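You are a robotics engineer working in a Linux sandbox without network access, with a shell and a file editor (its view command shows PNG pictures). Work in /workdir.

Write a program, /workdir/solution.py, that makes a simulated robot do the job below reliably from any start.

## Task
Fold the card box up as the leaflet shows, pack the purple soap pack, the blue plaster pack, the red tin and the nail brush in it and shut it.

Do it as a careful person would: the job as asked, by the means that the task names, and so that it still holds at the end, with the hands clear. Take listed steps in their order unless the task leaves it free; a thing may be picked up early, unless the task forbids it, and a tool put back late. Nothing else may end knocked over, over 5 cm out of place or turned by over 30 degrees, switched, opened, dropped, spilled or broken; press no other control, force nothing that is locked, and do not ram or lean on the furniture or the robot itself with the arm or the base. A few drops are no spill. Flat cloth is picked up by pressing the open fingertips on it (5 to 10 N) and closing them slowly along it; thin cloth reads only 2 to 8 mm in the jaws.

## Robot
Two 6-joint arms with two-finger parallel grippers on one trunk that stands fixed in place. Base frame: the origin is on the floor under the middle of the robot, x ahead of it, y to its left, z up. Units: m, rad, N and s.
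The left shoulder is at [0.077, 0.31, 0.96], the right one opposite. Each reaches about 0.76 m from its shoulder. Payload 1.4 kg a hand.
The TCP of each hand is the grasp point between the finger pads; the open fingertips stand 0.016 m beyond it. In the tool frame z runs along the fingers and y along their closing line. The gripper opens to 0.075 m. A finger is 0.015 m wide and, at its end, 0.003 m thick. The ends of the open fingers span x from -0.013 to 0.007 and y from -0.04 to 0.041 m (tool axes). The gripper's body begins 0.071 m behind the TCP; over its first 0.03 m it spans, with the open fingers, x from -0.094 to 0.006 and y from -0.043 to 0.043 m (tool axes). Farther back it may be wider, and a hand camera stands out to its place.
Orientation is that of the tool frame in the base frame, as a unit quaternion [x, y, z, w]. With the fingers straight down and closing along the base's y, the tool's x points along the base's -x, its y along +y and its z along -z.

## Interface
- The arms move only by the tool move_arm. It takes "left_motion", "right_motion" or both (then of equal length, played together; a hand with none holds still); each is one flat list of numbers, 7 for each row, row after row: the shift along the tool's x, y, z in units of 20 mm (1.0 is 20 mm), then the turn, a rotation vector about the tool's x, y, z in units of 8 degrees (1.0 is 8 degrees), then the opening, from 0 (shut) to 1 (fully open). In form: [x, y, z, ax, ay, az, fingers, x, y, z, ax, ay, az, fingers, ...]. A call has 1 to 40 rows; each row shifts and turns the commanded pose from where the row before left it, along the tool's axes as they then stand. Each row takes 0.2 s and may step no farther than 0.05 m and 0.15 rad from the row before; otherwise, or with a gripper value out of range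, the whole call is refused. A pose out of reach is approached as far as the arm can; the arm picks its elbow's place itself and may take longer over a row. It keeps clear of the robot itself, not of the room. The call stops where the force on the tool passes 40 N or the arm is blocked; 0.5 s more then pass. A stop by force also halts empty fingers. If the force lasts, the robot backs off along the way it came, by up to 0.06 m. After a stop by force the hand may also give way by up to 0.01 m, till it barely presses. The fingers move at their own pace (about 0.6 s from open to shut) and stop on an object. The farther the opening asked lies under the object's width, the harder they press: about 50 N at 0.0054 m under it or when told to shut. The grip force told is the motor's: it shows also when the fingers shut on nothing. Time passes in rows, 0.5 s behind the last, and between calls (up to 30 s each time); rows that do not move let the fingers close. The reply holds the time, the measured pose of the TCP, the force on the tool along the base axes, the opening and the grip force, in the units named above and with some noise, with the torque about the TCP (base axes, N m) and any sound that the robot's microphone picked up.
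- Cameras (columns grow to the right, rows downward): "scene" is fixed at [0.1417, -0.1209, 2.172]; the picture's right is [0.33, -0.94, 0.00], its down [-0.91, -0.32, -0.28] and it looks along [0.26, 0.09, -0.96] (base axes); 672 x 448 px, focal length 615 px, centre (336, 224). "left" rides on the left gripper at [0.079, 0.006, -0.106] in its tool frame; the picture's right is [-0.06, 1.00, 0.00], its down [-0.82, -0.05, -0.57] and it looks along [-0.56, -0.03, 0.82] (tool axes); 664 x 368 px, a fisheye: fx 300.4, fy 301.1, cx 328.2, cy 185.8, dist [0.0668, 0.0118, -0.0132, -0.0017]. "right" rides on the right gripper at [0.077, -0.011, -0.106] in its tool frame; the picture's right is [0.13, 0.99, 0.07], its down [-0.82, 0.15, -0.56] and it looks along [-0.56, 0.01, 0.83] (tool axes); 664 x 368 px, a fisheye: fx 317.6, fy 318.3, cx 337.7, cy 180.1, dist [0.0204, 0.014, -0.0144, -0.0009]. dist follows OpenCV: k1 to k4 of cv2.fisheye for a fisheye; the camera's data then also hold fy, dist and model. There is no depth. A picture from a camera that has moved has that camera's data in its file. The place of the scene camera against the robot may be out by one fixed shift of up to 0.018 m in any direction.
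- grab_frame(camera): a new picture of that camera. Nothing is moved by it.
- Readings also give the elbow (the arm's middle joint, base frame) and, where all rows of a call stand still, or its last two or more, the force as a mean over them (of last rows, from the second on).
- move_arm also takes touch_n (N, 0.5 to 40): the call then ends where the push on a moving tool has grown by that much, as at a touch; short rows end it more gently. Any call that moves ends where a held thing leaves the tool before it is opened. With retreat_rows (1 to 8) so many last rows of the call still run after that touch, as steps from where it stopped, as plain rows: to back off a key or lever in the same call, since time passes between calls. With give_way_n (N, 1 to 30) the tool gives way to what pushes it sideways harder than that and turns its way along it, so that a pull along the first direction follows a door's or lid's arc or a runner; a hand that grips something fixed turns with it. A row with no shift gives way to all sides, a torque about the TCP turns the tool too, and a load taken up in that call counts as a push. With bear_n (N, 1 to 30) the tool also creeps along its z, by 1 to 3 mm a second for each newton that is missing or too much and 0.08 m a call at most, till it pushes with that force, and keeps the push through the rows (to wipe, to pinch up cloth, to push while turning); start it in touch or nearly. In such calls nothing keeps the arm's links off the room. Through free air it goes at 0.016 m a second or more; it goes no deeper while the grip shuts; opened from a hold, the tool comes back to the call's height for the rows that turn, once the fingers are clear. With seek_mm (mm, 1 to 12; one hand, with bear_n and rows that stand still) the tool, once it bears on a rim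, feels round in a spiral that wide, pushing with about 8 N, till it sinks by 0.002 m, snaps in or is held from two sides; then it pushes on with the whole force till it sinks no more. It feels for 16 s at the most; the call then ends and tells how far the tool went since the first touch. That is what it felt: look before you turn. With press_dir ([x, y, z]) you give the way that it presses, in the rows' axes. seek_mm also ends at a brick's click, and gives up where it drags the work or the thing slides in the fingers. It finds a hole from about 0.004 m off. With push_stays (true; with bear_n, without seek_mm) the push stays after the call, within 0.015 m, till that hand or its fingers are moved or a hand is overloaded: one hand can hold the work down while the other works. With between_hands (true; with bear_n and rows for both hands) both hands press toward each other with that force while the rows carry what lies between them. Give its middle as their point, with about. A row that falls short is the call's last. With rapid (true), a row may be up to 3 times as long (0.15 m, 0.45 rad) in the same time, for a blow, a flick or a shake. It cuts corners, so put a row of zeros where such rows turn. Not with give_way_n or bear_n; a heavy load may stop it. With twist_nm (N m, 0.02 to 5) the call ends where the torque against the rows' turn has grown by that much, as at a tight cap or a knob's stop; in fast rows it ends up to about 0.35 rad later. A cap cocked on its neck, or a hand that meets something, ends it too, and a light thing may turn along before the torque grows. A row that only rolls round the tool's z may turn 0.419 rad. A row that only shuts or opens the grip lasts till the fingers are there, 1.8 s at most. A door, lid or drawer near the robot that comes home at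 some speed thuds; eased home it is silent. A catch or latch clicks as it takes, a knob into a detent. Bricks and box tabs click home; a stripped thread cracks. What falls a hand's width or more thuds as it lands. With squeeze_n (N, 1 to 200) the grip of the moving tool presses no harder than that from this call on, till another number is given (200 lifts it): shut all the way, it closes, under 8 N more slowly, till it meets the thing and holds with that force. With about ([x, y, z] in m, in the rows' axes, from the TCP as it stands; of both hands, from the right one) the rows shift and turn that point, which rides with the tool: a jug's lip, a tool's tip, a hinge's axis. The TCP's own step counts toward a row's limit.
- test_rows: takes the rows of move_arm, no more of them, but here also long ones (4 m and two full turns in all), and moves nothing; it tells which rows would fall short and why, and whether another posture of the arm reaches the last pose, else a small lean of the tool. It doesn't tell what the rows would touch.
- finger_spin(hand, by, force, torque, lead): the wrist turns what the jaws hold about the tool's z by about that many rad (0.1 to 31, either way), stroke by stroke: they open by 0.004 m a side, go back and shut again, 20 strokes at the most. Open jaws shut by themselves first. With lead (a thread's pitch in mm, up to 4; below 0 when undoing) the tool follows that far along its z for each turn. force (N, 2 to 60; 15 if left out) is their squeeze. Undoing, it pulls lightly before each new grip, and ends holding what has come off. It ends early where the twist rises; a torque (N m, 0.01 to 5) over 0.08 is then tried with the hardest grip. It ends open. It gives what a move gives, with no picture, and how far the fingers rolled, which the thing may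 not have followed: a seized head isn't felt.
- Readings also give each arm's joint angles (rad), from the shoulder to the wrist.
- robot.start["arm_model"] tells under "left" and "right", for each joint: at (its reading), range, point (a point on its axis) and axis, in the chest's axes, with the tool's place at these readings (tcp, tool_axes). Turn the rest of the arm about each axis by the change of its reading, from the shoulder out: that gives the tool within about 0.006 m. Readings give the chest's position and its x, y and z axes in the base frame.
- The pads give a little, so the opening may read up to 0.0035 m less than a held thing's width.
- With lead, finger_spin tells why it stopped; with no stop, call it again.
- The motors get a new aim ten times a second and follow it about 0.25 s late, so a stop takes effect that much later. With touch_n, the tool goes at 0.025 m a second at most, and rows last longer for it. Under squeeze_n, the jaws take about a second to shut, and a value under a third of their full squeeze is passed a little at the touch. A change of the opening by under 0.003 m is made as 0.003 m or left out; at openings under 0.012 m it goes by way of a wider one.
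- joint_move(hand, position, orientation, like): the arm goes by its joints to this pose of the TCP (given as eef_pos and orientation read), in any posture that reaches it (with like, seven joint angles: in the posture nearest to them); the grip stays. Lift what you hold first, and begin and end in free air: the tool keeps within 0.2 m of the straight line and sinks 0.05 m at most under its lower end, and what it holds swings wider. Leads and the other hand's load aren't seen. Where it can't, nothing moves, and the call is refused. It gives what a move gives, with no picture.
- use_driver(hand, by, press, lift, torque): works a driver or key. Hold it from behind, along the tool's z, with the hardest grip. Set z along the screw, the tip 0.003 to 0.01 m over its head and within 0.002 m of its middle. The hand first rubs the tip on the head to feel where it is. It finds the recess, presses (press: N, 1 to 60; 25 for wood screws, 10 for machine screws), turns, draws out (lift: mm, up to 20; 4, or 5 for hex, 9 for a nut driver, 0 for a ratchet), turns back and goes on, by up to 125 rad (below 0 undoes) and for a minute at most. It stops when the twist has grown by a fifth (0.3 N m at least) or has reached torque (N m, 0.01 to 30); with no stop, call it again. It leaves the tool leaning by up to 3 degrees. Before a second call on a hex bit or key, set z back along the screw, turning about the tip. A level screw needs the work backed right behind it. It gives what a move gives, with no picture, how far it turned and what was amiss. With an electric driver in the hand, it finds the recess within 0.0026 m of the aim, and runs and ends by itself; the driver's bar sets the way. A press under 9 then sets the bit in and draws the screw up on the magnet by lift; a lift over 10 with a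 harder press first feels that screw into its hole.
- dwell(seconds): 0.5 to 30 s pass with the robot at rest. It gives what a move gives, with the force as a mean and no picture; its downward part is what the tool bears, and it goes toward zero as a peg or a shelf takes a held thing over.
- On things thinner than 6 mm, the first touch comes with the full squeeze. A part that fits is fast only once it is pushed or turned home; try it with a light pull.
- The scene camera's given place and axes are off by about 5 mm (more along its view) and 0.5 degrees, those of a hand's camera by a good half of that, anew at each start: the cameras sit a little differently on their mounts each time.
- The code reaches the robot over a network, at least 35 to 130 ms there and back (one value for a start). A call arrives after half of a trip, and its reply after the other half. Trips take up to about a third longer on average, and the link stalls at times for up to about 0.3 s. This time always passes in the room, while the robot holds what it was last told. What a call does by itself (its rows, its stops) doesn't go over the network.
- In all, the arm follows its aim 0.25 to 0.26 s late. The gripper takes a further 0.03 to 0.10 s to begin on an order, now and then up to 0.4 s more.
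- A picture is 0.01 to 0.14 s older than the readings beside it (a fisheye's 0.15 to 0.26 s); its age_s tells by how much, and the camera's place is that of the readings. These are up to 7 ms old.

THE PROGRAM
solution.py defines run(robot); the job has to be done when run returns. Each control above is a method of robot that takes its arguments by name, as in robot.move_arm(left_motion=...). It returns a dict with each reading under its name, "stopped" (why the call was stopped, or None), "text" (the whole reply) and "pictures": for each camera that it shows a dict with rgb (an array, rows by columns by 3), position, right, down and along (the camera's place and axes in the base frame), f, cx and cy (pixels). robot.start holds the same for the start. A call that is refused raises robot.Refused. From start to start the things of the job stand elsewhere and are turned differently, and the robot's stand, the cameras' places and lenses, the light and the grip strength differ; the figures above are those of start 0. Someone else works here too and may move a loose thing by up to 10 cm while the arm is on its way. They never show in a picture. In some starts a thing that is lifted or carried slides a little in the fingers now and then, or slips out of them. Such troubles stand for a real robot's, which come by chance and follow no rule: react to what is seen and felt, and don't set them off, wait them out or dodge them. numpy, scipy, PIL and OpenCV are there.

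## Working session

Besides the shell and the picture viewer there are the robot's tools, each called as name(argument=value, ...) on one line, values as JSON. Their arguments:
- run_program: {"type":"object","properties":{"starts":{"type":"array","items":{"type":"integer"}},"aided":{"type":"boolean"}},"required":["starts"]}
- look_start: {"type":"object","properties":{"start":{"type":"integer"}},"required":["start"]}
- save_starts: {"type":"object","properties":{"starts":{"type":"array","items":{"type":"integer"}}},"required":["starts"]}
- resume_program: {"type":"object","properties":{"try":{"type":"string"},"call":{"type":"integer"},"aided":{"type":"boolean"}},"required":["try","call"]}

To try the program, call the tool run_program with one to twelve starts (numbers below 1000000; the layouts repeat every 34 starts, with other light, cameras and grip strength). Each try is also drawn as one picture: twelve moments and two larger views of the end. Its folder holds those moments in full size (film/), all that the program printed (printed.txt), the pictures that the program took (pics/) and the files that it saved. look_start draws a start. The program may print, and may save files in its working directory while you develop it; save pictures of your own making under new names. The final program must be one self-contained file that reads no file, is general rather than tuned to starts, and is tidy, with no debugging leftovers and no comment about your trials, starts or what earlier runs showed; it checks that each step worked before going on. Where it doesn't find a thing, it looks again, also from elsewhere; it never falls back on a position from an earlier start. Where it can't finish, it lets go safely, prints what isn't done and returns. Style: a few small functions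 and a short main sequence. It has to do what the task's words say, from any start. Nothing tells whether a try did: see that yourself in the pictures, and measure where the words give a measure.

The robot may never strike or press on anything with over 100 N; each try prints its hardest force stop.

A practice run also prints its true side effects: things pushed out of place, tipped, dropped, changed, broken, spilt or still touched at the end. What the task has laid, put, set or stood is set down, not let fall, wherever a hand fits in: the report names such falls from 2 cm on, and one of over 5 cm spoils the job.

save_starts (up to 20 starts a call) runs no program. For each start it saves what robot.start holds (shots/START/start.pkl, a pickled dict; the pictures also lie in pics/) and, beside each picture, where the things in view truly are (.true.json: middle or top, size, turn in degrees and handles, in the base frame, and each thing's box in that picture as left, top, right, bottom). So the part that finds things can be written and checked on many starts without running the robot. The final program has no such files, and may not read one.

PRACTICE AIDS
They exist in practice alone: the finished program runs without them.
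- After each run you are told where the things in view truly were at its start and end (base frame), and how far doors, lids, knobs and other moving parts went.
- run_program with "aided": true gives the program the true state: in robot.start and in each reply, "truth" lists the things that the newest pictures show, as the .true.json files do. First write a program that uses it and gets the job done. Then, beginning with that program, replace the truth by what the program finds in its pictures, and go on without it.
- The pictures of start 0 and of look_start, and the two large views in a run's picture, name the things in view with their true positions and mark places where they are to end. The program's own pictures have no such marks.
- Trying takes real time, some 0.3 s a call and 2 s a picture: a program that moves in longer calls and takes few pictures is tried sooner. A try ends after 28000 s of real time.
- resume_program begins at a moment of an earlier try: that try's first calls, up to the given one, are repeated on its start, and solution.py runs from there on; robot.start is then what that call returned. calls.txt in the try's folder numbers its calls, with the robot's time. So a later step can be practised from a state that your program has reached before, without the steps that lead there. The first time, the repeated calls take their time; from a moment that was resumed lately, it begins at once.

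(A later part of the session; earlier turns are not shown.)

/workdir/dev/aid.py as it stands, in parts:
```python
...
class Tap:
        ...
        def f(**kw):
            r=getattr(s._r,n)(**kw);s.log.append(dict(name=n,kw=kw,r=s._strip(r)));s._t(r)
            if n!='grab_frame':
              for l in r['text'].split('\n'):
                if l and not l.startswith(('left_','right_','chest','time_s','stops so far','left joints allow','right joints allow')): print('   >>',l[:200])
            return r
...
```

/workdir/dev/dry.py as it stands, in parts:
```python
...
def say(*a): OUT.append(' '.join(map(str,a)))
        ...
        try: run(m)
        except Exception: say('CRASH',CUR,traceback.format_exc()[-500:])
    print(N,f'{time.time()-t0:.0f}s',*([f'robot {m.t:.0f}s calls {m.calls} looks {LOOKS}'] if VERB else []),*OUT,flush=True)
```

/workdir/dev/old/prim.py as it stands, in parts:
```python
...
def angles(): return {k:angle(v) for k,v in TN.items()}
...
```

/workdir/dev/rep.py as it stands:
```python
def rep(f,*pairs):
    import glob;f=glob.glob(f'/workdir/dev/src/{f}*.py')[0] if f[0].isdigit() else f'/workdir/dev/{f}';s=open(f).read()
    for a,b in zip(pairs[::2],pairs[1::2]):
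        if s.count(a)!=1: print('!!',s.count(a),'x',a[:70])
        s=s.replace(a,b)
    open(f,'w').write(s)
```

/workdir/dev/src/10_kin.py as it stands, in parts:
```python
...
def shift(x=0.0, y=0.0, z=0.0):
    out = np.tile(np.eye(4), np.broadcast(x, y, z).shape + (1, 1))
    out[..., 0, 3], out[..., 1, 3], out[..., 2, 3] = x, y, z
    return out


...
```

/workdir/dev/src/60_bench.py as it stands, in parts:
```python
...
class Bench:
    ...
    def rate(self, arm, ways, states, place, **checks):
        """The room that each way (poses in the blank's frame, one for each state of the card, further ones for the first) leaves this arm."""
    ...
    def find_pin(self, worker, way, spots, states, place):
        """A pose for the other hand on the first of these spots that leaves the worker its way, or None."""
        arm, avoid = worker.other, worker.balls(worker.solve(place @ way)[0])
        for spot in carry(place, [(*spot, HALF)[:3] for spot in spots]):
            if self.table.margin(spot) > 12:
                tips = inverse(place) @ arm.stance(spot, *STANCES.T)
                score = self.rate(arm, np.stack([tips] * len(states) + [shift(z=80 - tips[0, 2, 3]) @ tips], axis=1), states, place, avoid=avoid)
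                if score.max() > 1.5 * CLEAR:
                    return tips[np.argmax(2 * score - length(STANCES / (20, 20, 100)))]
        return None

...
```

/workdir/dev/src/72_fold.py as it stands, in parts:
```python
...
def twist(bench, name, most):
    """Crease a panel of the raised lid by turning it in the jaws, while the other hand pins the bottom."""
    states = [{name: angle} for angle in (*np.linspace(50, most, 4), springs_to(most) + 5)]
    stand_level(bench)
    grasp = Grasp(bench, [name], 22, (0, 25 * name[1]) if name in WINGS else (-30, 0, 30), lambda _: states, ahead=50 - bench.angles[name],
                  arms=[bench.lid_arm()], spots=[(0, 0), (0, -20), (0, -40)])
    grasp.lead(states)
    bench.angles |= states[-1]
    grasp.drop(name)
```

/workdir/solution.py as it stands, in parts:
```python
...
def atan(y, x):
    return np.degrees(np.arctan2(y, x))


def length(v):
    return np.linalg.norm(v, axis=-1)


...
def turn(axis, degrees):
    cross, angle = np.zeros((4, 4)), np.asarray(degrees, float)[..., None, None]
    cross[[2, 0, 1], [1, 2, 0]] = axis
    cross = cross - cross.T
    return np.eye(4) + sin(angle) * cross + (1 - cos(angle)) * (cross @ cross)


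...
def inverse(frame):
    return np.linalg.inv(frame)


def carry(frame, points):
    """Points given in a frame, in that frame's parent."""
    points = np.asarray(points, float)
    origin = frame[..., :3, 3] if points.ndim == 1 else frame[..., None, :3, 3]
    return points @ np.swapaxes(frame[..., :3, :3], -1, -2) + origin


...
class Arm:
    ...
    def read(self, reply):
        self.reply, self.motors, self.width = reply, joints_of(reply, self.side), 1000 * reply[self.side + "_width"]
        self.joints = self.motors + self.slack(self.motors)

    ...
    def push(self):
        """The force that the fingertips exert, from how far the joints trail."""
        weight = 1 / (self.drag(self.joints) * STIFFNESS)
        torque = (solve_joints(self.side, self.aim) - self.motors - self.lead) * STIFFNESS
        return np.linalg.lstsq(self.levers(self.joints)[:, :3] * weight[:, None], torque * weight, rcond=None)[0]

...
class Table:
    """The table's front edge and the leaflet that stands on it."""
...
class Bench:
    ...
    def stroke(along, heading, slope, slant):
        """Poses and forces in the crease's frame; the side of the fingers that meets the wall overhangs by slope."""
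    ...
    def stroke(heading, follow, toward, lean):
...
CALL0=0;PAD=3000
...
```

View /workdir/start0/pics/000_scene.png

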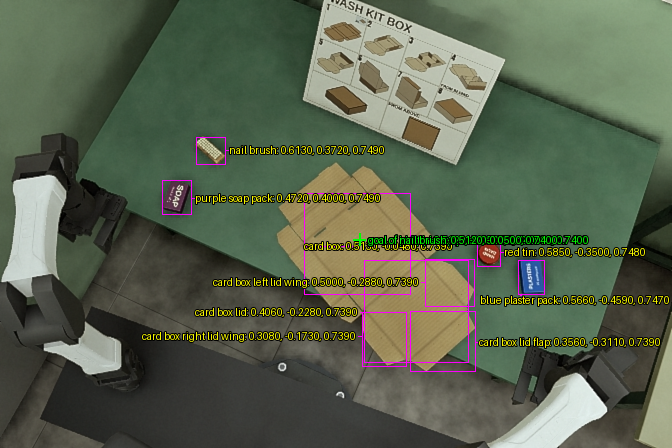

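```bash
cd /workdir/dev; cat > /tmp/ed.py <<'E'
from rep import rep
rep('72','''lambda _: states, ahead=50 - bench.angles[name],
                  arms=''','''lambda _: states,
                  arms=''')
rep('60','''                score = self.rate(arm, np.stack([tips] * len(states) + [shift(z=80 - tips[0, 2, 3]) @ tips], axis=1), states, place, avoid=avoid)
''','''                score = np.minimum(self.rate(arm, np.stack([tips] * len(states), axis=1), states, place, avoid=avoid),
                                   self.rate(arm, shift(z=80 - tips[0, 2, 3]) @ tips[:, None], [{}], place))
''')
rep('dry.py',"say('CRASH',CUR,traceback.format_exc()[-500:])","say('CRASH',CUR,[(f.name,f.lineno) for f in traceback.extract_tb(sys.exc_info()[2])][-3:],repr(sys.exc_info()[1])[:100])")
E
PYTHONPATH=. python3 /tmp/ed.py; export OMP_NUM_THREADS=1; V=1 python3 dry.py 16
```

```text
16 18s robot 1470s calls 337 looks 79 (soap 515,444) [fold_ s+>380,-90/2] 
 fold_ s+ l (0, 0, 1, -8) 14  
 fold_ s+ r (0, 0, -1, -8) 14  
 fold_ s+ r (-40, 1, 54) 14  [tip_o s->440,-60/10] 
 tip_o s- r (('side', 1), -40, 10, 1) 14  
 tip_o s- r (('side', 1), -45, 0, 1) 14 [-116.6  -30.     1.5] 
 flatt s- r (25, 60, 40, 0) 14 [50.  40.   1.5] 
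 flatt s+ r (25, -80, 40, 0) 14 [  0.  110.    1.5] 
 fold_ e++ r (0, 0, 225, 30) 14 [  0.  110.    1.5] 
 fold_ e-+ r (0, 0.6, 0, 0) 14 [-50.  170.    1.5] 
 fold_ e+- r (0, 0, 225, 15) 14 [ 50.  -40.    1.5] 
 fold_ e-- r (0, 0, 0, 0) 14 [-50.    0.    1.5] 
 flatt s- l (25, 0, 40, 0) 14 [   0.  -110.     1.5] 
 flatt s+ r (25, -80, 40, 0) 14 [0.  0.  1.5] 
 tip_o front r (('side', -1), -45, 30, 1) 9  
 curl_ rim r ('inner', -25, 30, -1) 13  
 roll_ inner r (0, 20, -1) 14 [ 0.  30.   1.5] [tip_o back>420,-60/2] 
 tip_o back l (('side', -1), 0, 0, -1) 14  
 tip_o back l (('side', -1), 20, 0, -1) 14  [twist w+>440,-60/10] 
 twist w+ l (('side', -1), 0, 0, -1) 14  
 twist w+ l (('wing', 1), 25, -80, 1) 13 [0.  0.  1.5] 
 twist w- l (('wing', -1), -25, 50, -1) 13 [0.  0.  1.5] [twist flap>400,-60/-14] 
 twist flap l (('side', -1), 0, 0, -1) 14  
 twist flap l ('flap', 0, -40, 1) 14 [ 0.  -0.   1.5] [flatt w+>420,-60/10] 
 flatt w+ l (('side', -1), 0, 0, -1) 14  
 flatt w+ l (15, 40, 40, 0) 14 [-50.  170.    1.5] 
 flatt w- l (-15, 60, 40, 0) 14 [  0.  170.    1.5] 
 shut l (70, 0, 1) 14  
 shut r (35, 0, 60) 14  
 shut r (0, -1) 14 
```

```bash
cd /workdir/dev; cp aid.py old/aid_old.py; cat > aid.py <<'E'

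# ======== dev layer
import pickle,sys,base64,traceback,time
class Tap:
    def __init__(s,robot): s._r=robot;s.start=robot.start;s.Refused=robot.Refused;s.log=[dict(name='start',kw={},r=s._strip(robot.start))];s.truth={};s.age={};s._t(robot.start)
    def _strip(s,r): return {k:({c:{a:b for a,b in p.items() if a!='rgb'} for c,p in v.items()} if k=='pictures' else v) for k,v in r.items()}
    def _t(s,r):
        s.fresh=r.get('truth',[]);s.time=r.get('time_s',0)
        for t in s.fresh: n=t['name'].replace('card box ','');s.truth[n]=t;s.age[n]=len(s.log)
    def __getattr__(s,n):
        def f(**kw):
            r=getattr(s._r,n)(**kw);s.log.append(dict(name=n,kw=kw,r=s._strip(r)));s._t(r)
            if n!='grab_frame':
              for l in r['text'].split('\n'):
                if l and not l.startswith(('left_','right_','chest','time_s','stops so far','left joints allow','right joints allow')): print(f'   >> #{NO()}',l[:160])
            return r
        return f
np.set_printoptions(suppress=True,precision=1,linewidth=220)
TN={'front':'front wall','rim':'wall top','inner':'inner wall','back':'back wall','lid':'lid','flap':'lid flap'}
for s,n in((1,'right'),(-1,'left')): TN.update({('side',s):n+' side',('wing',s):n+' lid wing',('ear',s,1):n+' back ear',('ear',s,-1):n+' front ear'})
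IN={'soap pack':'purple soap pack','plaster pack':'blue plaster pack','tin':'red tin','nail brush':'nail brush'}
def SH(n): return n[:2] if isinstance(n,str) else n.name[:4] if isinstance(n,Item) else n[0][0]+''.join('+-'[v<0] for v in n[1:]) if isinstance(n,tuple) else str(n)
def NO(): return len(TAP.log)-1+CALL0
def I(v): return ','.join(str(int(round(x))) for x in v)
def YAW(p): return atan(p[1,0],p[0,0])
def PL(p): return f'{I(p[:2,3])}/{YAW(p):.0f}'
def true_angles(): return {k:TAP.truth[v]['now'] for k,v in TN.items() if v in TAP.truth}
def box_true():
    t=TAP.truth['card box'];now={k:v for k,v in TAP.truth.items() if TAP.age[k]>=len(TAP.log)-3}
    P={'left side':(-96.6,0),'right side':(96.6,0),'front wall':(0,-81.6),'back wall':(0,81.6)}
    a=np.array([(0,0)]+[P[k] for k in P if k in now]);c=1000*np.array([t['centre']]+[now[k]['pivot'] for k in P if k in now]);w=np.r_[.01,np.ones(len(a)-1)][:,None]
    x=least_squares(lambda x:np.r_[(w*(carry(shift(x[0],x[1])@turn(Z,x[2]),np.c_[a,0*a[:,0]])-c)[:,:2]).ravel(),x[2]-t['yaw']],[*c[0,:2],t['yaw']]).x
    return shift(x[0],x[1],BENCH.place[2,3])@turn(Z,x[2])
LAST={};QUIET=('travel','lift','find_flat','<listcomp>');CALL0=0;OFFSET=None;SNAPS={};LOOKS=[];STAGE=0;RESUME=None;STOP=99
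def state(full=False):
    if 'card box' not in TAP.truth: return f'#{NO()}'
    t=TAP.truth['card box'];now=dict(box=f"{I(1000*np.array(t['centre'][:2]))}/{t['yaw']:.0f}"+(f"t{t['tilt']}" if t['tilt'] else ''),**{SH(k):int(round(v)) for k,v in true_angles().items()})
    for k,v in IN.items():
        if v in TAP.truth and not full: t=TAP.truth[v];now[k[:4]]=f"{I(1000*np.array(t['centre']))}/{t['yaw']:.0f}"+(f"t{t['tilt']}" if t.get('tilt') else '')
    out=' '.join(f'{k}={v}' for k,v in now.items() if (v if full else LAST.get(k,0)!=v));LAST.update(now);return f'#{NO()} '+out
def WRAP(owner,name):
    def deco(f):
        g=getattr(owner,name) if owner else globals()[name]
        def h(*a,**k): return f(g,*a,**k)
        h.__name__=name
        setattr(owner,name,h) if owner else globals().__setitem__(name,h)
    return deco
def WHO():
    f=sys._getframe(1)
    while f.f_code.co_name in ('move','h','_','together','send','play','WHO'): f=f.f_back
    return f.f_code.co_name
@WRAP(None,'play')
def _(g,p,**k):
    who=WHO()
    try: g(p,**k)
    finally:
        B=inverse(BENCH.place);st=state()
        if who not in QUIET or '=' in st:
            o=f"  {who} {st}"
            for a in p:
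                T=B@a.pose;o+=f" |{a.side[0]} {I(T[:3,3])} e{I((T-B@a.target)[:3,3])} F{I(B[:3,:3]@a.push())} w{a.width:.1f}"
            print(o)
@WRAP(Bench,'choose')
def _(g,b,*a,**k):
    t=time.time();r=g(b,*a,**k);print(' chose',WHO(),r.arm.side[0],*map(SH,r.option),f'sc{r.score:.0f}','' if r.pin is None else 'pin '+I(r.pin[:3,3]),f'{time.time()-t:.0f}s');return r
@WRAP(None,'slide')
def _(g,b,p): print(' SLIDE',PL(b.place),'>',PL(p));g(b,p)
@WRAP(None,'set_aside')
def _(g,b,it,p): print(' ASIDE',SH(it),PL(it.place));g(b,it,p)
@WRAP(Bench,'look')
def _(g,b,arm,*ch):
    global OFFSET
    p0,a0=b.place,dict(b.angles);t=time.process_time();g(b,arm,*ch);T=true_angles();o='';tp=None
    if 'card box' in TAP.truth:
        if OFFSET is None: OFFSET=b.place@inverse(box_true())
        tp=OFFSET@box_true();d=inverse(tp)@b.place;T['tilt']=TAP.truth['card box']['tilt']
        bad=[f'{SH(k)}={b.angles[k]:.0f}({v:.0f})' for k,v in T.items() if abs(b.angles[k]-v)>3.5]
        o=('BAD ' if length(d[:2,3])>6 or any(abs(b.angles[k]-v)>8 for k,v in T.items()) else '')+f'err {I(d[:2,3])}/{YAW(d):.1f} '+' '.join(bad)
    print(f' look {state()} moved {PL(inverse(p0)@b.place)} z{b.place[2,3]:.1f}',*(f'{SH(k)}~{b.angles[k]:.0f}' for k in ch if b.angles[k]),o,f'{time.process_time()-t:.0f}s')
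    LOOKS.append(dict(call=len(TAP.log)-1,no=NO(),poses=[v.pose for v in b.views],p0=p0,a0=a0,changed=ch,p1=b.place,a1=dict(b.angles),T=T,tp=tp))
def snapshot(b):
    return dict(stage=STAGE,call=NO(),offset=OFFSET,place=b.place,angles=dict(b.angles),scene=b.scene,table=dict(vars(b.table)),truth=dict(TAP.truth),
        extra={k:v for k,v in vars(b).items() if k not in ('robot','arms','place','angles','scene','table','items','views')},
        items=[{k:v for k,v in vars(i).items() if k!='test'} for i in b.items],arms=[{k:v for k,v in vars(a).items() if k not in('robot','other','reply')} for a in b.arms])
@WRAP(None,'survey')
def _(g,b):
    global BENCH,CALL0,OFFSET;BENCH=b
    if not RESUME: g(b);print('SURVEY',state(),PL(b.place),'edge',PL(b.table.edge),'leaflet',PL(b.table.leaflet));return
    S=RESUME;CALL0,OFFSET=S['call'],S['offset'];b.place,b.angles,b.scene=S['place'],S['angles'],S['scene'];b.table=Table.__new__(Table);vars(b.table).update(S['table']);vars(b).update(S['extra'])
    TAP.truth=S['truth']|TAP.truth;TAP.age=dict.fromkeys(S['truth'],-99)|TAP.age
    for o,d in zip(b.items+b.arms,S['items']+S['arms']): vars(o).update(d)
    for a in b.arms: a.read(TAP.start)
    print('RESUMED',state(True))
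class Done(BaseException): pass
@WRAP(None,'until')
def _(g,b,done,task,stroke,*args):
    global STAGE;STAGE+=1
    if RESUME and STAGE<RESUME['stage']: return
    def d():
        r=done()
        if not r:
            SNAPS[NO()]=pickle.dumps(snapshot(b));print(f'STAGE {STAGE}',stroke.__name__,*map(SH,args),f't{TAP.time:.0f}',state(True))
            if STAGE>STOP: raise Done
        return r
    g(b,d,task,stroke,*args)
_run=run
def run(robot):
    global TAP
    TAP=Tap(robot)
    try: _run(TAP)
    except Done: pass
    except Exception: print('CRASH',[(f.name,f.lineno) for f in traceback.extract_tb(sys.exc_info()[2]) if f.name not in 'h_'][-5:],repr(sys.exc_info()[1])[:200])
    finally:
        print(f'END t{TAP.time:.0f}',state(True))
        pickle.dump(TAP.log,open('log.pkl','wb'));pickle.dump((SNAPS,LOOKS),open('state.pkl','wb'));print(' '*3000)
E
cat > b.py <<'E'
"""build: b.py [run call] [stop=N] [stage=N] [file.py]"""
import sys,glob,pickle,base64
s=''.join(open(f).read() for f in sorted(glob.glob('/workdir/dev/src/[1-7]*.py')));A=sys.argv[1:]
if A!=['final']:
    s+=open('/workdir/dev/aid.py').read();n=[a for a in A if a.isdigit() or '_' in a]
    if n:
        d=glob.glob(f'/workdir/runs/{n[0]}*')[0];S=pickle.load(open(d+'/state.pkl','rb'))[0]
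        s+=f'RESUME=pickle.loads(base64.b64decode({base64.b64encode(S[int(n[1])])!r}))\n';print(d.split('/')[-1],n[1])
    for a in A:
        if a.startswith('stop='): s+=f'STOP={a[5:]}\n'
        if a.startswith('stage='): s+=f'RESUME["stage"]={a[6:]}\n'
        if a.endswith('.py'): s+=open('/workdir/dev/'+a).read()
compile(s,'s','exec');open('/workdir/solution.py','w').write(s)
E
cat > p.sh <<'E'
#!/bin/bash
# p.sh [run-prefix|-] [grep pattern]
if [ -z "$1" -o "$1" = - ]; then n=$(ls -dt /workdir/runs/*/ | head -1); n=$(basename $n); n=${n:0:3}; else n=$1; fi
for d in /workdir/runs/$n*; do echo "== $(basename $d)"; tr -s ' ' < $d/printed.txt | grep -E "${2:-.}" | cut -c1-${W:-230}; done
E
python3 b.py stop=4
```

```text
(no output)
```

run_program(starts=[84,70,73], aided=true)

```text
start 84: the program ran to its end; ended at 269 s after 139 calls; force stops 0; side effects: none; picture: runs/072_start84/film.png
truly, at the start (base frame, m): card box middle [0.412, -0.129, 0.742], turned 1.0 degrees; purple soap pack middle [0.484, 0.269, 0.752], turned 66.0 degrees; card box inside top [0.412, -0.127, 0.744], turned 1.0 degrees; blue plaster pack middle [0.373, -0.433, 0.75], turned -16.0 degrees; red tin middle [0.596, 0.329, 0.75], turned -70.0 degrees; nail brush middle [0.553, -0.408, 0.752], turned 9.0 degrees; card box wall top middle [0.414, -0.265, 0.742], turned to -0.0 degrees (shut 90.0, open 0.0); card box inner wall middle [0.414, -0.294, 0.742], turned to -0.0 degrees (shut 90.0, open 0.0); card box front wall middle [0.413, -0.236, 0.742], turned to -0.0 degrees (shut 90.0, open 0.0); card box left front ear middle [0.291, -0.238, 0.742], turned to -0.0 degrees (shut 90.0, open 0.0); card box left side middle [0.29, -0.131, 0.742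], turned to 0.0 degrees (shut 90.0, open 0.0); card box right front ear middle [0.535, -0.235, 0.742], turned to -0.0 degrees (shut 90.0, open 0.0); card box right side middle [0.534, -0.128, 0.742], turned to 0.0 degrees (shut 90.0, open 0.0); card box back wall middle [0.411, -0.022, 0.742], turned to -0.0 degrees (shut 90.0, open 0.0); card box left back ear middle [0.289, -0.024, 0.742], turned to 0.0 degrees (shut 90.0, open 0.0); card box lid flap middle [0.408, 0.178, 0.742], turned to 0.0 degrees (shut 90.0, open 0.0)
truly, at the end (base frame, m): card box middle [0.412, -0.129, 0.742], turned 1.0 degrees; purple soap pack middle [0.484, 0.269, 0.752], turned 66.0 degrees; card box inside top [0.412, -0.127, 0.744], turned 1.0 degrees; blue plaster pack middle [0.373, -0.433, 0.75], turned -16.0 degrees; red tin middle [0.596, 0.329, 0.75], turned -70.0 degrees; nail brush middle [0.553, -0.408, 0.752], turned 9.0 degrees; card box inner wall middle [0.414, -0.294, 0.742], turned to -0.0 degrees (shut 90.0, open 0.0); card box left front ear middle [0.291, -0.238, 0.742], turned to -0.0 degrees (shut 90.0, open 0.0); card box wall top middle [0.414, -0.265, 0.742], turned to -0.0 degrees (shut 90.0, open 0.0); card box front wall middle [0.413, -0.236, 0.742], turned to -0.0 degrees (shut 90.0, open 0.0); card box lid flap middle [0.408, 0.178, 0.742], turned to 0.0 degrees (shut 90.0, open 0.0); card box right front ear middle [0.535, -0.235, 0.742], turned to -0.0 degrees (shut 90.0, open 0.0); card box left side middle [0.29, -0.131, 0.742], turned to 0.0 degrees (shut 90.0, open 0.0)
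truly, parts that move: card box wall top turns from 90 (shut) to 0 (open) degrees: -0 at the start, -0 to -0 on the way, -0 at the end; card box inner wall turns from 90 (shut) to 0 (open) degrees: -0 at the start, -0 to -0 on the way, -0 at the end; card box front wall turns from 90 (shut) to 0 (open) degrees: -0 at the start, -0 to -0 on the way, -0 at the end; card box left front ear turns from 90 (shut) to 0 (open) degrees: -0 at the start, -0 to -0 on the way, -0 at the end; card box left side turns from 90 (shut) to 0 (open) degrees: 0 at the start, 0 to 0 on the way, 0 at the end; card box right front ear turns from 90 (shut) to 0 (open) degrees: -0 at the start, -0 to -0 on the way, -0 at the end; card box right side turns from 90 (shut) to 0 (open) degrees: 0 at the start, 0 to 0 on the way, 0 at the end; card box back wall turns from 90 (shut) to 0 (open) degrees: -0 at the start, -0 to -0 on the way, -0 at the end

start 70: the program ran to its end; ended at 604 s after 243 calls; force stops 0; side effects: none; picture: runs/072_start70/film.png
truly, at the start (base frame, m): card box middle [0.353, -0.051, 0.744], turned -2.0 degrees; purple soap pack middle [0.386, 0.379, 0.753], turned 88.0 degrees; card box inside top [0.353, -0.049, 0.745], turned -2.0 degrees; blue plaster pack middle [0.477, -0.371, 0.752], turned -101.0 degrees; red tin middle [0.262, -0.422, 0.752], turned -72.0 degrees; nail brush middle [0.521, 0.413, 0.753], turned -154.0 degrees; card box inner wall middle [0.345, -0.215, 0.744], turned to -0.0 degrees (shut 90.0, open 0.0); card box wall top middle [0.347, -0.187, 0.744], turned to -0.0 degrees (shut 90.0, open 0.0); card box front wall middle [0.348, -0.158, 0.744], turned to -0.0 degrees (shut 90.0, open 0.0); card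 box lid middle [0.362, 0.158, 0.744], turned to 0.0 degrees (shut 90.0, open 0.0); card box back wall middle [0.357, 0.056, 0.744], turned to -0.0 degrees (shut 90.0, open 0.0); card box left front ear middle [0.226, -0.153, 0.744], turned to -0.0 degrees (shut 90.0, open 0.0); card box left lid wing middle [0.25, 0.166, 0.744], turned to 0.0 degrees (shut 90.0, open 0.0); card box right front ear middle [0.47, -0.164, 0.744], turned to -0.0 degrees (shut 90.0, open 0.0); card box left back ear middle [0.235, 0.061, 0.744], turned to 0.0 degrees (shut 90.0, open 0.0); card box lid flap middle [0.366, 0.256, 0.744], turned to 0.0 degrees (shut 90.0, open 0.0)
truly, at the end (base frame, m): card box middle [0.459, -0.048, 0.744], turned 7.0 degrees; purple soap pack middle [0.386, 0.379, 0.753], turned 88.0 degrees; card box inside top [0.459, -0.046, 0.745], turned 7.0 degrees; blue plaster pack middle [0.477, -0.371, 0.752], turned -101.0 degrees; red tin middle [0.262, -0.422, 0.752], turned -72.0 degrees; nail brush middle [0.521, 0.413, 0.753], turned -154.0 degrees; card box lid flap middle [0.422, 0.257, 0.744], turned to 0.0 degrees (shut 90.0, open 0.0); card box left front ear middle [0.351, -0.169, 0.751], turned to 0.1 degrees (shut 90.0, open 0.0); card box left lid wing middle [0.329, 0.151, 0.758], turned to 47.1 degrees (shut 90.0, open 0.0); card box inner wall middle [0.478, -0.211, 0.745], turned to 0.0 degrees (shut 90.0, open 0.0); card box lid middle [0.434, 0.16, 0.744], turned to -0.0 degrees (shut 90.0, open 0.0); card box wall top middle [0.475, -0.183, 0.745], turned to -0.0 degrees (shut 90.0, open 0.0)
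truly, parts that move: card box inner wall turns from 90 (shut) to 0 (open) degrees: -0 at the start, -0 to -0 on the way, 0 at the end; card box wall top turns from 90 (shut) to 0 (open) degrees: -0 at the start, -0 to -0 on the way, -0 at the end; card box front wall turns from 90 (shut) to 0 (open) degrees: -0 at the start, -0 to 2.3 on the way, 0.8 at the end; card box lid turns from 90 (shut) to 0 (open) degrees: 0 at the start, 0 to 0.1 on the way, -0 at the end; card box back wall turns from 90 (shut) to 0 (open) degrees: -0 at the start, -0.2 to 2.5 on the way, 0 at the end; card box left front ear turns from 90 (shut) to 0 (open) degrees: -0 at the start, -0 to 0.1 on the way, 0.1 at the end; card box left lid wing turns from 90 (shut) to 0 (open) degrees: 0 at the start, 0 to 47.1 on the way, 47.1 at the end; card box right front ear turns from 90 (shut) to 0 (open) degrees: -0 at the start, -1.3 to 1.3 on the way, 1.2 at the end

start 73: the program ran to its end; ended at 544 s after 277 calls; force stops 0; side effects: none; picture: runs/072_start73/film.png
truly, at the start (base frame, m): card box middle [0.464, 0.107, 0.75], turned 160.0 degrees; purple soap pack middle [0.395, -0.317, 0.76], turned -148.0 degrees; card box inside top [0.463, 0.106, 0.751], turned 160.0 degrees; blue plaster pack middle [0.342, 0.362, 0.759], turned -127.0 degrees; red tin middle [0.346, 0.526, 0.759], turned 152.0 degrees; nail brush middle [0.583, -0.413, 0.759], turned -1.0 degrees; card box right lid wing middle [0.287, -0.055, 0.75], turned to 0.0 degrees (shut 90.0, open 0.0); card box right front ear middle [0.385, 0.25, 0.75], turned to -0.0 degrees (shut 90.0, open 0.0); card box lid middle [0.393, -0.09, 0.75], turned to 0.0 degrees (shut 90.0, open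 0.0); card box right side middle [0.349, 0.149, 0.75], turned to 0.0 degrees (shut 90.0, open 0.0); card box lid flap middle [0.36, -0.181, 0.75], turned to 0.0 degrees (shut 90.0, open 0.0); card box right back ear middle [0.313, 0.048, 0.75], turned to 0.0 degrees (shut 90.0, open 0.0); card box back wall middle [0.427, 0.006, 0.75], turned to -0.0 degrees (shut 90.0, open 0.0); card box front wall middle [0.5, 0.208, 0.75], turned to -0.0 degrees (shut 90.0, open 0.0); card box wall top middle [0.51, 0.235, 0.75], turned to -0.0 degrees (shut 90.0, open 0.0); card box left lid wing middle [0.497, -0.13, 0.75], turned to 0.0 degrees (shut 90.0, open 0.0)
truly, at the end (base frame, m): card box middle [0.299, 0.059, 0.75], turned -175.0 degrees; purple soap pack middle [0.379, -0.446, 0.76], turned 179.0 degrees; card box inside top [0.299, 0.057, 0.751], turned -175.0 degrees; blue plaster pack middle [0.444, 0.508, 0.759], turned 179.0 degrees; red tin middle [0.346, 0.526, 0.759], turned 152.0 degrees; nail brush middle [0.583, -0.413, 0.759], turned -1.0 degrees; card box inner wall middle [0.285, 0.223, 0.75], turned to 0.0 degrees (shut 90.0, open 0.0); card box lid flap middle [0.324, -0.247, 0.75], turned to 0.0 degrees (shut 90.0, open 0.0); card box wall top middle [0.287, 0.195, 0.75], turned to 0.0 degrees (shut 90.0, open 0.0); card box front wall middle [0.29, 0.166, 0.75], turned to 0.0 degrees (shut 90.0, open 0.0); card box left front ear middle [0.411, 0.176, 0.75], turned to 0.4 degrees (shut 90.0, open 0.0); card box right front ear middle [0.168, 0.156, 0.75], turned to 0.0 degrees (shut 90.0, open 0.0); card box right lid wing middle [0.205, -0.162, 0.75], turned to 0.0 degrees (shut 90.0, open 0.0); card box lid middle [0.316, -0.149, 0.75],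 turned to 0.0 degrees (shut 90.0, open 0.0); card box left lid wing middle [0.428, -0.143, 0.75], turned to 0.1 degrees (shut 90.0, open 0.0)
truly, parts that move: card box right lid wing turns from 90 (shut) to 0 (open) degrees: 0 at the start, 0 to 0 on the way, 0 at the end; card box right front ear turns from 90 (shut) to 0 (open) degrees: -0 at the start, -0 to -0 on the way, 0 at the end; card box lid turns from 90 (shut) to 0 (open) degrees: 0 at the start, 0 to 0 on the way, 0 at the end; card box right side turns from 90 (shut) to 0 (open) degrees: 0 at the start, 0 to 0 on the way, 0 at the end; card box lid flap turns from 90 (shut) to 0 (open) degrees: 0 at the start, 0 to 0 on the way, 0 at the end; card box right back ear turns from 90 (shut) to 0 (open) degrees: 0 at the start, 0 to 0 on the way, 0 at the end; card box back wall turns from 90 (shut) to 0 (open) degrees: -0 at the start, -0 to -0 on the way, -0 at the end; card box front wall turns from 90 (shut) to 0 (open) degrees: -0 at the start, -0 to -0 on the way, 0 at the end
```

```bash
cd /workdir; dev/p.sh 072_start84; dev/p.sh 072_start70 | head -70
```

```text
== 072_start84
 find_flat #1 box=412,-129/1 soap=484,269,752/66 plas=373,-433,750/-16 tin=596,329,750/-70 nail=553,-408,752/9 |l -104,360,262 e-1,0,-1 F0,0,1 w74.9
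SURVEY #92 402,-127/-1 edge 250,0/-4 leaflet 648,27/-6
STAGE 1 fold_wall s+ t0 #92 box=412,-129/1
fold ('side', 1): the tin isn't in sight
 look #139 moved 0,0/-0 z745.5 e-+~1 err 0,0/0.0 3s
STAGE 1 fold_wall s+ t0 #139 box=412,-129/1
 ASIDE soap 486,270/65
CRASH [('clear_table', 1487), ('set_aside', 1480), ('set_down', 1443), ('plan_carry', 1420), ('top', 681)] TypeError("can't multiply sequence by non-int of type 'tuple'")
END t0 #139 box=412,-129/1
 
== 072_start70
 find_flat #1 box=353,-51/-2 soap=386,379,753/88 plas=477,-371,752/-101 tin=262,-422,752/-72 nail=521,413,753/-154 |l -104,359,262 e-1,-1,-1 F0,0,0 w75.0
SURVEY #92 331,-45/-3 edge 185,0/-2 leaflet 597,15/6
STAGE 1 fold_wall s+ t0 #92 box=353,-51/-2
 chose fold_wall r -40 1 46 sc6 0s
 look #113 moved 2,1/-0 z755.2 err 0,0/0.0 0s
 meet_edge #114 |r 137,-39,13 e-1,1,-2 F0,0,1 w47.0
 meet_edge #115 |r 137,-39,2 e-1,1,0 F0,0,-2 w46.9
 meet_edge #116 box=351,-51/-3 |r 120,-42,1 e2,-2,-1 F-1,1,-3 w47.1
 insist #117 box=350,-50/-3 |r 119,-42,1 e1,-2,-1 F-2,0,-2 w47.1
 crack #118 box=349,-50/-3 |r 125,-42,0 e1,-2,0 F0,0,-13 w47.0
 grip #119 |r 126,-42,1 e2,-2,0 F0,0,-13 w44.3
 crack #120 box=346,-52/-4 s+=1 |r 101,-47,4 e-13,-7,-17 F0,-1,-10 w0.0
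fold ('side', 1): the fingers lost the card's edge
 withdraw #121 box=346,-51/-4 s+=2 |r 108,-46,10 e7,1,6 F1,1,-4 w19.4
 withdraw #122 box=345,-52/-4 s+=3 |r 68,-47,61 e1,0,1 F-1,0,0 w19.7
 look #128 moved -4,-1/-1 z754.6 s+~4 e-+~128 BAD err -2,0/0.4 e-+=128(-0) 3s
STAGE 1 fold_wall s+ t0 #128 box=345,-52/-4 s+=3
 chose fold_wall r -40 -1 54 sc7 0s
 look #133 moved 1,-2/-0 z755.3 BAD err -1,-1/0.2 e-+=128(-0) 0s
 meet_edge #134 |r 137,-37,14 e0,3,-2 F0,-1,0 w46.7
 meet_edge #135 |r 135,-40,1 e-3,0,-1 F0,0,-1 w46.6
 meet_edge #136 box=342,-51/-4 s+=4 |r 119,-40,2 e1,0,0 F-1,0,1 w46.7
 crack #137 s+=3 |r 125,-40,1 e1,0,0 F0,0,-13 w46.7
 grip #138 |r 125,-40,1 e0,0,0 F0,0,-14 w45.8
 crack #139 box=341,-51/-4 s+=56 |r 111,-39,24 e-1,1,0 F1,0,-13 w45.2
 crack #140 s+=29 |r 120,-39,14 e0,1,0 F2,0,-11 w45.2
 crack #141 s+=18 |r 125,-39,0 e-2,1,0 F0,0,-7 w50.3
 scoop #142 box=341,-50/-4 s+=25 |r 125,-39,6 e0,1,0 F0,0,-4 w32.6
 >> #143 stopped in row 7 (right hand): the held thing left the tool; the commanded pose is now the measured one
 scoop #144 box=334,-49/-5 |l -76,517,271 e-1,2,10 F1,-1,-9 w75.0
 scoop #145 |r 127,-34,19 e3,6,6 F0,0,-6 w20.4
 scoop #145 |r 127,-34,19 e3,6,6 F0,0,-6 w20.4
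 scoop #146 box=325,-51/-4 s+=31 |r 120,-37,22 e1,3,-2 F0,0,-4 w7.3
 scoop #147 box=322,-53/-3 s+=38 |r 114,-37,27 e7,3,-4 F-1,0,-2 w6.0
 fold_wall #148 box=307,-52/-4 s+=42 |r 98,-40,30 e1,0,-3 F0,0,1 w5.6
 fold_wall #149 box=304,-53/-4 s+=57 |r 85,-40,38 e-2,0,6 F0,1,-2 w5.5
 >> #150 stopped in row 6 (right hand): the held thing left the tool; the commanded pose is now the measured one
 fold_wall #151 box=284,-49/-7 s+=30 |l -78,516,270 e-2,0,9 F2,0,-8 w75.0
 fold_wall #152 |r 66,-45,19 e-10,-5,-7 F0,0,1 w0.0
 fold_wall #152 |r 66,-45,19 e-10,-5,-7 F0,0,1 w0.0
 fold_wall #153 box=283,-49/-7 s+=14 |r 62,-47,10 e-7,-7,-10 F1,1,-1 w0.0
 fold_wall #154 box=287,-47/-6 s+=22 |r 64,-44,12 e-12,-4,-14 F1,-1,-2 w0.0
 fold_wall #155 |r 76,-42,20 e-11,-2,-13 F0,-1,-2 w0.0
 fold_wall #156 |r 92,-39,22 e-5,1,-12 F0,0,0 w0.0
 release #157 |r 93,-38,69 e-3,2,-5 F0,0,1 w30.2
 look #162 moved -53,0/-2 z755.1 s+~26 BAD err 0,-3/0.1 e-+=125(-0) 1s
STAGE 1 fold_wall s+ t0 #162 box=287,-47/-6 s+=22
 chose fold_wall r 40 -1 46 sc9 0s
 look #167 moved -1,1/-0 z755.8 BAD err -1,-2/-0.1 e-+=125(-0) 1s
 scoop #168 box=289,-47/-6 s+=23 |r 126,41,3 e2,1,-1 F0,0,-7 w35.9
 scoop #169 s+=33 |r 126,42,11 e2,2,-1 F0,0,-5 w25.1
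 >> #170 stopped in row 7 (right hand): the held thing left the tool; the commanded pose is now the measured one
 scoop #171 box=274,-44/-6t2 s+=47 |l -44,513,269 e-2,-1,9 F2,0,-8 w75.0
 scoop #172 box=280,-46/-6 s+=64 |r 108,41,32 e-12,1,9 F2,0,-9 w6.2
 scoop #172 |r 108,41,32 e-12,1,9 F2,0,-9 w6.2
 scoop #173 s+=66 |r 106,41,33 e-1,1,2 F0,0,-5 w6.2
 fold_wall #174 box=285,-46/-6 s+=89 |r 95,42,37 e-2,2,4 F0,0,-4 w2.1
 fold_wall #175 s+=102 |r 86,42,37 e-2,2,4 F1,0,-3 w2.0
 fold_wall #176 box=286,-46/-6 s+=122 |r 75,40,32 e-4,0,4 F1,0,-5 w2.0
 fold_wall #177 box=290,-44/-6 s+=137 e++=-2 e+-=-1 |r 71,42,25 e-1,2,2 F1,-1,-6 w2.0
 fold_wall #178 box=298,-44/-7 s+=124 e++=-1 |r 84,45,30 e5,5,2 F0,-1,-7 w2.0
 fold_wall #179 s+=106 |r 95,44,36 e7,4,4 F0,-1,-7 w2.0
 fold_wall #180 s+=92 |r 104,44,37 e8,4,4 F-1,-1,-6 w2.0
 release #181 box=283,-44/-6 s+=70 |r 96,39,69 e-1,-1,-4 F0,0,1 w30.2
 look #186 moved -4,2/-0 z754.8 s+~70 BAD err 0,-2/-0.3 e-+=127(0) 1s
STAGE 2 tip_over s- t0 #186 box=283,-44/-6 s+=70 e++=-1 e+-=-1
 SLIDE 264,-40/-7 > 440,-30/10
 chose __init__ l s+ 40 -30 1 sc14 0s
 look #191 moved -1,1/0 z754.8 BAD err -1,-1/0.1 e-+=128(0) 0s
```

```bash
cd /workdir; dev/p.sh 072_start70 | tail -n +71 | cut -c1-170; dev/p.sh 072_start73 | cut -c1-170 | head -90
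```

```text
 __init__ #192 |l 107,44,21 e-2,4,-2 F0,0,0 w45.0
 grip #193 box=295,-48/-6 s+=89 |l 108,42,23 e-1,2,-1 F0,-1,-2 w2.1
 lead #194 box=454,-37/10 |l 249,94,22 e-5,-3,-4 F-1,1,3 w2.0
 release #195 box=447,-38/10 s+=70 |l 93,65,67 e-3,-2,-2 F0,1,3 w30.2
 look #200 moved -13,0/-1 z755.0 BAD err -1,1/0.1 e-+=128(0) 1s
 chose __init__ r s+ -45 0 1 sc14 pin -117,-30,2 48s
 look #205 moved -1,0/0 z755.0 BAD err -2,1/0.1 e-+=127(0) 0s
 press #206 |l -117,-28,11 e-1,2,-2 F0,0,0 w2.4
 press #207 box=448,-38/10 |l -115,-33,8 e1,-3,6 F1,-1,-14 w1.9
 travel #208 box=448,-39/10 |r 89,-47,63 e-2,-2,-2 F-1,0,2 w67.2
 look #212 moved 2,-1/0 z754.8 BAD err -1,1/0.2 e-+=127(0) 1s
 __init__ #213 |r 109,-44,14 e-3,1,4 F0,0,0 w67.3
 grip #214 box=452,-38/11 s+=109 |r 99,-41,8 e-14,4,-3 F3,1,-4 w2.1
 lead #216 box=364,-58/8t88 fr=1 ba=2 s+=52 e++=1 s-=88 |r -92,-47,198 e1,-2,-5 F-5,-2,3 w2.1
 lead #219 box=456,-42/9t3 ba=0 s+=111 s-=3 e-+=1 |r 98,-46,17 e8,-1,1 F-1,0,-1 w2.0
 release #220 box=451,-43/9t20 fr=2 s+=90 s-=20 |r 76,-49,70 e8,-4,0 F-2,0,1 w30.2
 travel #221 box=458,-48/7t4 fr=1 s+=70 e+-=1 s-=4 w-=47 |r -222,-395,261 e0,2,0 F-1,0,0 w30.1
 lift #222 box=459,-48/7 s-=17 |l -114,-37,77 e-1,-1,-1 F0,0,0 w2.4
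 look #227 moved 8,-12/-3 z755.2 s-~16 s+~70 BAD err -3,0/-0.0 w-=0(47) e-+=128(1) 1s
STAGE 2 tip_over s- t0 #227 box=459,-48/7 fr=1 s+=70 e++=1 e+-=1 s-=17 w-=47 e-+=1
fold ('side', -1): no place on the table suits
 look #231 moved 1,2/-0 z754.8 s+~71 s-~15 w-~47 err -2,2/-0.1 3s
STAGE 2 tip_over s- t0 #231 box=459,-48/7 fr=1 s+=70 e++=1 e+-=1 s-=17 w-=47 e-+=1
fold ('side', -1): no place on the table suits
 look #235 moved 0,0/0 z754.7 s+~70 s-~15 w-~47 err -2,2/-0.1 3s
STAGE 2 tip_over s- t0 #235 box=459,-48/7 fr=1 s+=70 e++=1 e+-=1 s-=17 w-=47 e-+=1
fold ('side', -1): no place on the table suits
 look #239 moved 0,0/-0 z754.7 s+~70 s-~15 w-~47 err -2,2/-0.1 3s
STAGE 2 tip_over s- t0 #239 box=459,-48/7 fr=1 s+=70 e++=1 e+-=1 s-=17 w-=47 e-+=1
fold ('side', -1): no place on the table suits
 look #243 moved 0,0/0 z754.6 s+~70 s-~15 w-~47 err -2,2/-0.0 3s
STAGE 2 tip_over s- t0 #243 box=459,-48/7 fr=1 s+=70 e++=1 e+-=1 s-=17 w-=47 e-+=1
The box is not folded, packed or shut: could not fold ('side', -1)
END t0 #243 box=459,-48/7 fr=1 s+=70 e++=1 e+-=1 s-=17 w-=47 e-+=1
 
== 072_start73
 find_flat #1 box=464,107/160 soap=395,-317,760/-148 plas=342,362,759/-127 tin=346,526,759/152 nail=583,-413,759/-1 |l -105,359,260 e-2,-1,-2 F0,0,2 w75.0
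SURVEY #92 458,107/161 edge 265,0/7 leaflet 717,153/11
STAGE 1 fold_wall s- t0 #92 box=464,107/160
 SLIDE 458,107/161 > 380,60/178
 ASIDE soap 399,-316/34
 look #112 moved -1,1/-0 z749.3 err 0,0/0.0 0s
 set_down #114 |r -77,421,32 e3,1,0 F0,0,0 w75.0
 settle #115 |r -81,419,32 e-1,-1,0 F0,0,0 w75.0
 set_down #116 |r -78,420,5 e2,0,0 F0,0,0 w75.0
 settle #117 |r -78,421,4 e2,0,-1 F0,0,1 w75.0
 settle #118 |r -77,421,4 e3,0,-1 F0,0,0 w75.0
 settle #119 |r -81,420,4 e-1,-1,-1 F0,0,0 w75.0
 settle #120 |r -78,421,4 e2,1,-1 F0,0,0 w75.0
 grip #121 soap=395,-316,760/-148 |r -78,422,4 e2,1,-1 F0,0,1 w47.6
 settle #122 soap=394,-316,760/-148 |r -77,422,5 e3,1,0 F0,0,1 w47.6
 settle #123 soap=398,-316,760/-148 |r -80,420,5 e0,-1,0 F0,0,0 w47.6
 set_down #124 soap=380,-449,772/179 |r -107,551,17 e4,1,-2 F0,-1,3 w47.6
 settle #125 soap=381,-449,773/179 |r -108,550,18 e2,1,-1 F0,0,2 w47.6
 settle #126 soap=383,-447,774/179 |r -109,548,19 e2,-1,-1 F0,0,0 w47.6
 settle #127 |r -109,548,19 e2,-1,-1 F0,0,0 w47.6
 settle #128 soap=383,-448,774/179 |r -109,549,19 e1,-1,-1 F0,0,-1 w47.6
 set_down #129 soap=379,-446,760/179 |r -106,549,5 e5,-1,-1 F0,0,0 w47.6
 grip #130 |r -108,549,2 e3,-1,-3 F0,0,2 w56.6
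 set_down #131 |r -109,549,69 e2,0,-1 F0,0,1 w56.6
 ASIDE plas 335,359/54
 look #137 moved 1,-3/0 z749.2 err 1,-3/-0.3 0s
 set_down #139 |l 202,-198,31 e2,0,-1 F0,0,1 w75.0
 settle #140 |l 201,-197,31 e2,1,-1 F0,0,1 w75.0
 settle #141 |l 200,-198,33 e0,0,0 F0,0,0 w75.0
 set_down #142 |l 200,-197,5 e1,2,-1 F0,0,1 w75.0
 settle #143 |l 202,-196,3 e2,2,-2 F0,0,1 w75.0
 settle #144 |l 201,-196,4 e1,2,-1 F0,0,2 w75.0
 settle #145 |l 200,-198,4 e0,0,-1 F0,0,1 w75.0
 grip #146 |l 199,-200,5 e0,-1,0 F0,0,-1 w48.4
 set_down #147 plas=449,509,772/179 |l 148,-373,18 e0,1,-1 F0,0,0 w48.4
 set_down #148 plas=444,508,759/179 |l 151,-370,5 e4,3,0 F0,0,-1 w48.4
 grip #149 |l 150,-372,1 e2,2,-4 F0,0,1 w57.4
 set_down #150 |l 149,-371,66 e1,3,-4 F0,0,0 w57.4
 chose shove r 0 0 -1 -8 sc14 0s
 chose shove l 0 0 1 -8 sc14 0s
 look #155 moved 0,2/-0 z749.6 err 1,-1/-0.0 0s
 look #160 moved -5,-5/-0 z750.8 BAD err -5,-7/-0.2 0s
 meet_edge #161 |r 4,320,16 e4,2,0 F-1,0,2 w50.4
 meet_edge #162 |r 4,320,0 e4,2,-1 F-1,0,0 w50.4
 meet_edge #163 box=466,114/160 |r 3,301,1 e3,3,-1 F-1,-1,2 w50.4
 insist #164 box=467,118/160 |r 2,297,3 e2,0,1 F-1,-1,2 w50.4
 meet_edge #165 |l 1,-175,15 e1,2,-1 F0,0,-1 w50.4
 meet_edge #166 |l 0,-175,3 e0,2,1 F0,0,-3 w50.4
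 meet_edge #167 box=468,118/160 |l 3,-163,1 e3,-7,-1 F0,2,3 w50.4
 insist #168 |l 2,-163,1 e2,-7,-1 F0,3,3 w50.7
 insist #169 box=466,115/160 |l 3,-160,2 e3,-3,0 F0,4,4 w50.7
 insist #170 box=466,113/160 |l 2,-158,2 e2,-1,0 F0,5,4 w50.7
 shove #171 box=381,68/177 |r -21,360,1 e3,-2,0 F-1,0,1 w50.4 |l 116,-83,0 e5,-4,-2 F0,3,0 w50.7
 shove #172 box=379,59/177 |r 3,306,72 e3,-3,0 F0,1,1 w50.4
 shove #173 box=379,58/177 |l 2,-169,73 e2,3,-1 F0,-1,0 w50.4
 look #179 moved 6,5/0 z749.7 err 0,-1/0.1 0s
 chose fold_wall l 40 -1 54 sc14 93s
 look #185 moved -1,-1/0 z749.1 err 0,-2/-0.1 0s
 meet_edge #186 |l -132,-39,12 e5,1,-4 F0,-1,3 w47.3
 meet_edge #187 |l -133,-38,2 e5,2,0 F0,-1,-1 w47.3
 meet_edge #188 box=374,57/178 |l -118,-38,1 e-1,2,-1 F1,0,-1 w47.6
 crack #189 |l -123,-38,-2 e1,2,-2 F0,-1,-10 w47.3
 grip #190 box=373,57/178 |l -124,-38,-1 e0,2,-2 F1,-1,-10 w42.3
 crack #191 box=367,62/179 |l -92,-43,-2 e18,-3,-24 F-1,-1,-11 w0.0
fold ('side', -1): the fingers lost the card's edge
 withdraw #192 box=366,61/179 |l -99,-43,8 e-7,0,10 F-4,2,-5 w19.3
 withdraw #193 box=364,60/179 |l -53,-43,48 e2,0,-3 F1,-1,0 w19.6
 look #199 moved 11,-2/2 z749.3 w+~92 e++~20 BAD err 0,-3/0.1 w+=92(0) e++=20(0) 3s
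STAGE 1 fold_wall s- t0 #199 box=364,60/179
 chose fold_wall l 40 -1 54 sc9 0s
 look #205 moved 0,1/0 z748.9 BAD err 0,-2/-0.2 w+=93(0) e++=20(0) 1s
 meet_edge #206 |l -134,-39,13 e3,1,-3 F0,-1,2 w46.5
 meet_edge #207 |l -134,-40,0 e4,0,-2 F0,-1,-2 w46.5
 meet_edge #208 box=362,60/179 |l -122,-39,3 e-4,1,1 F2,0,-2 w46.8
 insist #209 |l -122,-40,2 e-4,0,0 F3,0,-1 w46.8
 insist #210 box=345,56/-179 |l -105,-40,4 e13,0,2 F2,0,-1 w46.5
 crack #211 box=342,56/-178 |l -121,-40,0 e3,0,0 F0,0,-13 w46.5
 grip #212 |l -121,-40,0 e4,0,0 F0,0,-13 w44.8
 crack #213 box=338,60/-178 |l -94,-44,1 e17,-4,-22 F2,-2,-9 w0.0
fold ('side', -1): the fingers lost the card's edge
 withdraw #214 box=337,58/-178 |l -99,-43,10 e-5,0,10 F-5,2,-6 w19.3
 withdraw #215 box=334,58/-177 |l -54,-44,52 e2,-1,-1 F0,0,0 w19.6
 look #221 moved 10,2/4 z748.5 w+~96 e++~20 e+-~130 BAD err 0,-2/-0.3 w+=96(0) e++=20(0) e+-=130(0) 3s
STAGE 1 fold_wall s- t0 #221 box=334,58/-177
 chose fold_wall l 0 1 54 sc14 0s
 look #226 moved 0,-1/0 z747.9 BAD err -1,-3/-0.0 w+=95(0) e++=20(0) e+-=131(0) 1s
 meet_edge #227 |l -135,1,14 e2,1,-2 F0,0,0 w46.8
 meet_edge #228 |l -131,-1,3 e7,-1,1 F0,0,-3 w46.5
 meet_edge #229 box=329,57/-177 |l -118,-1,1 e0,-1,-1 F1,0,5 w46.8
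```

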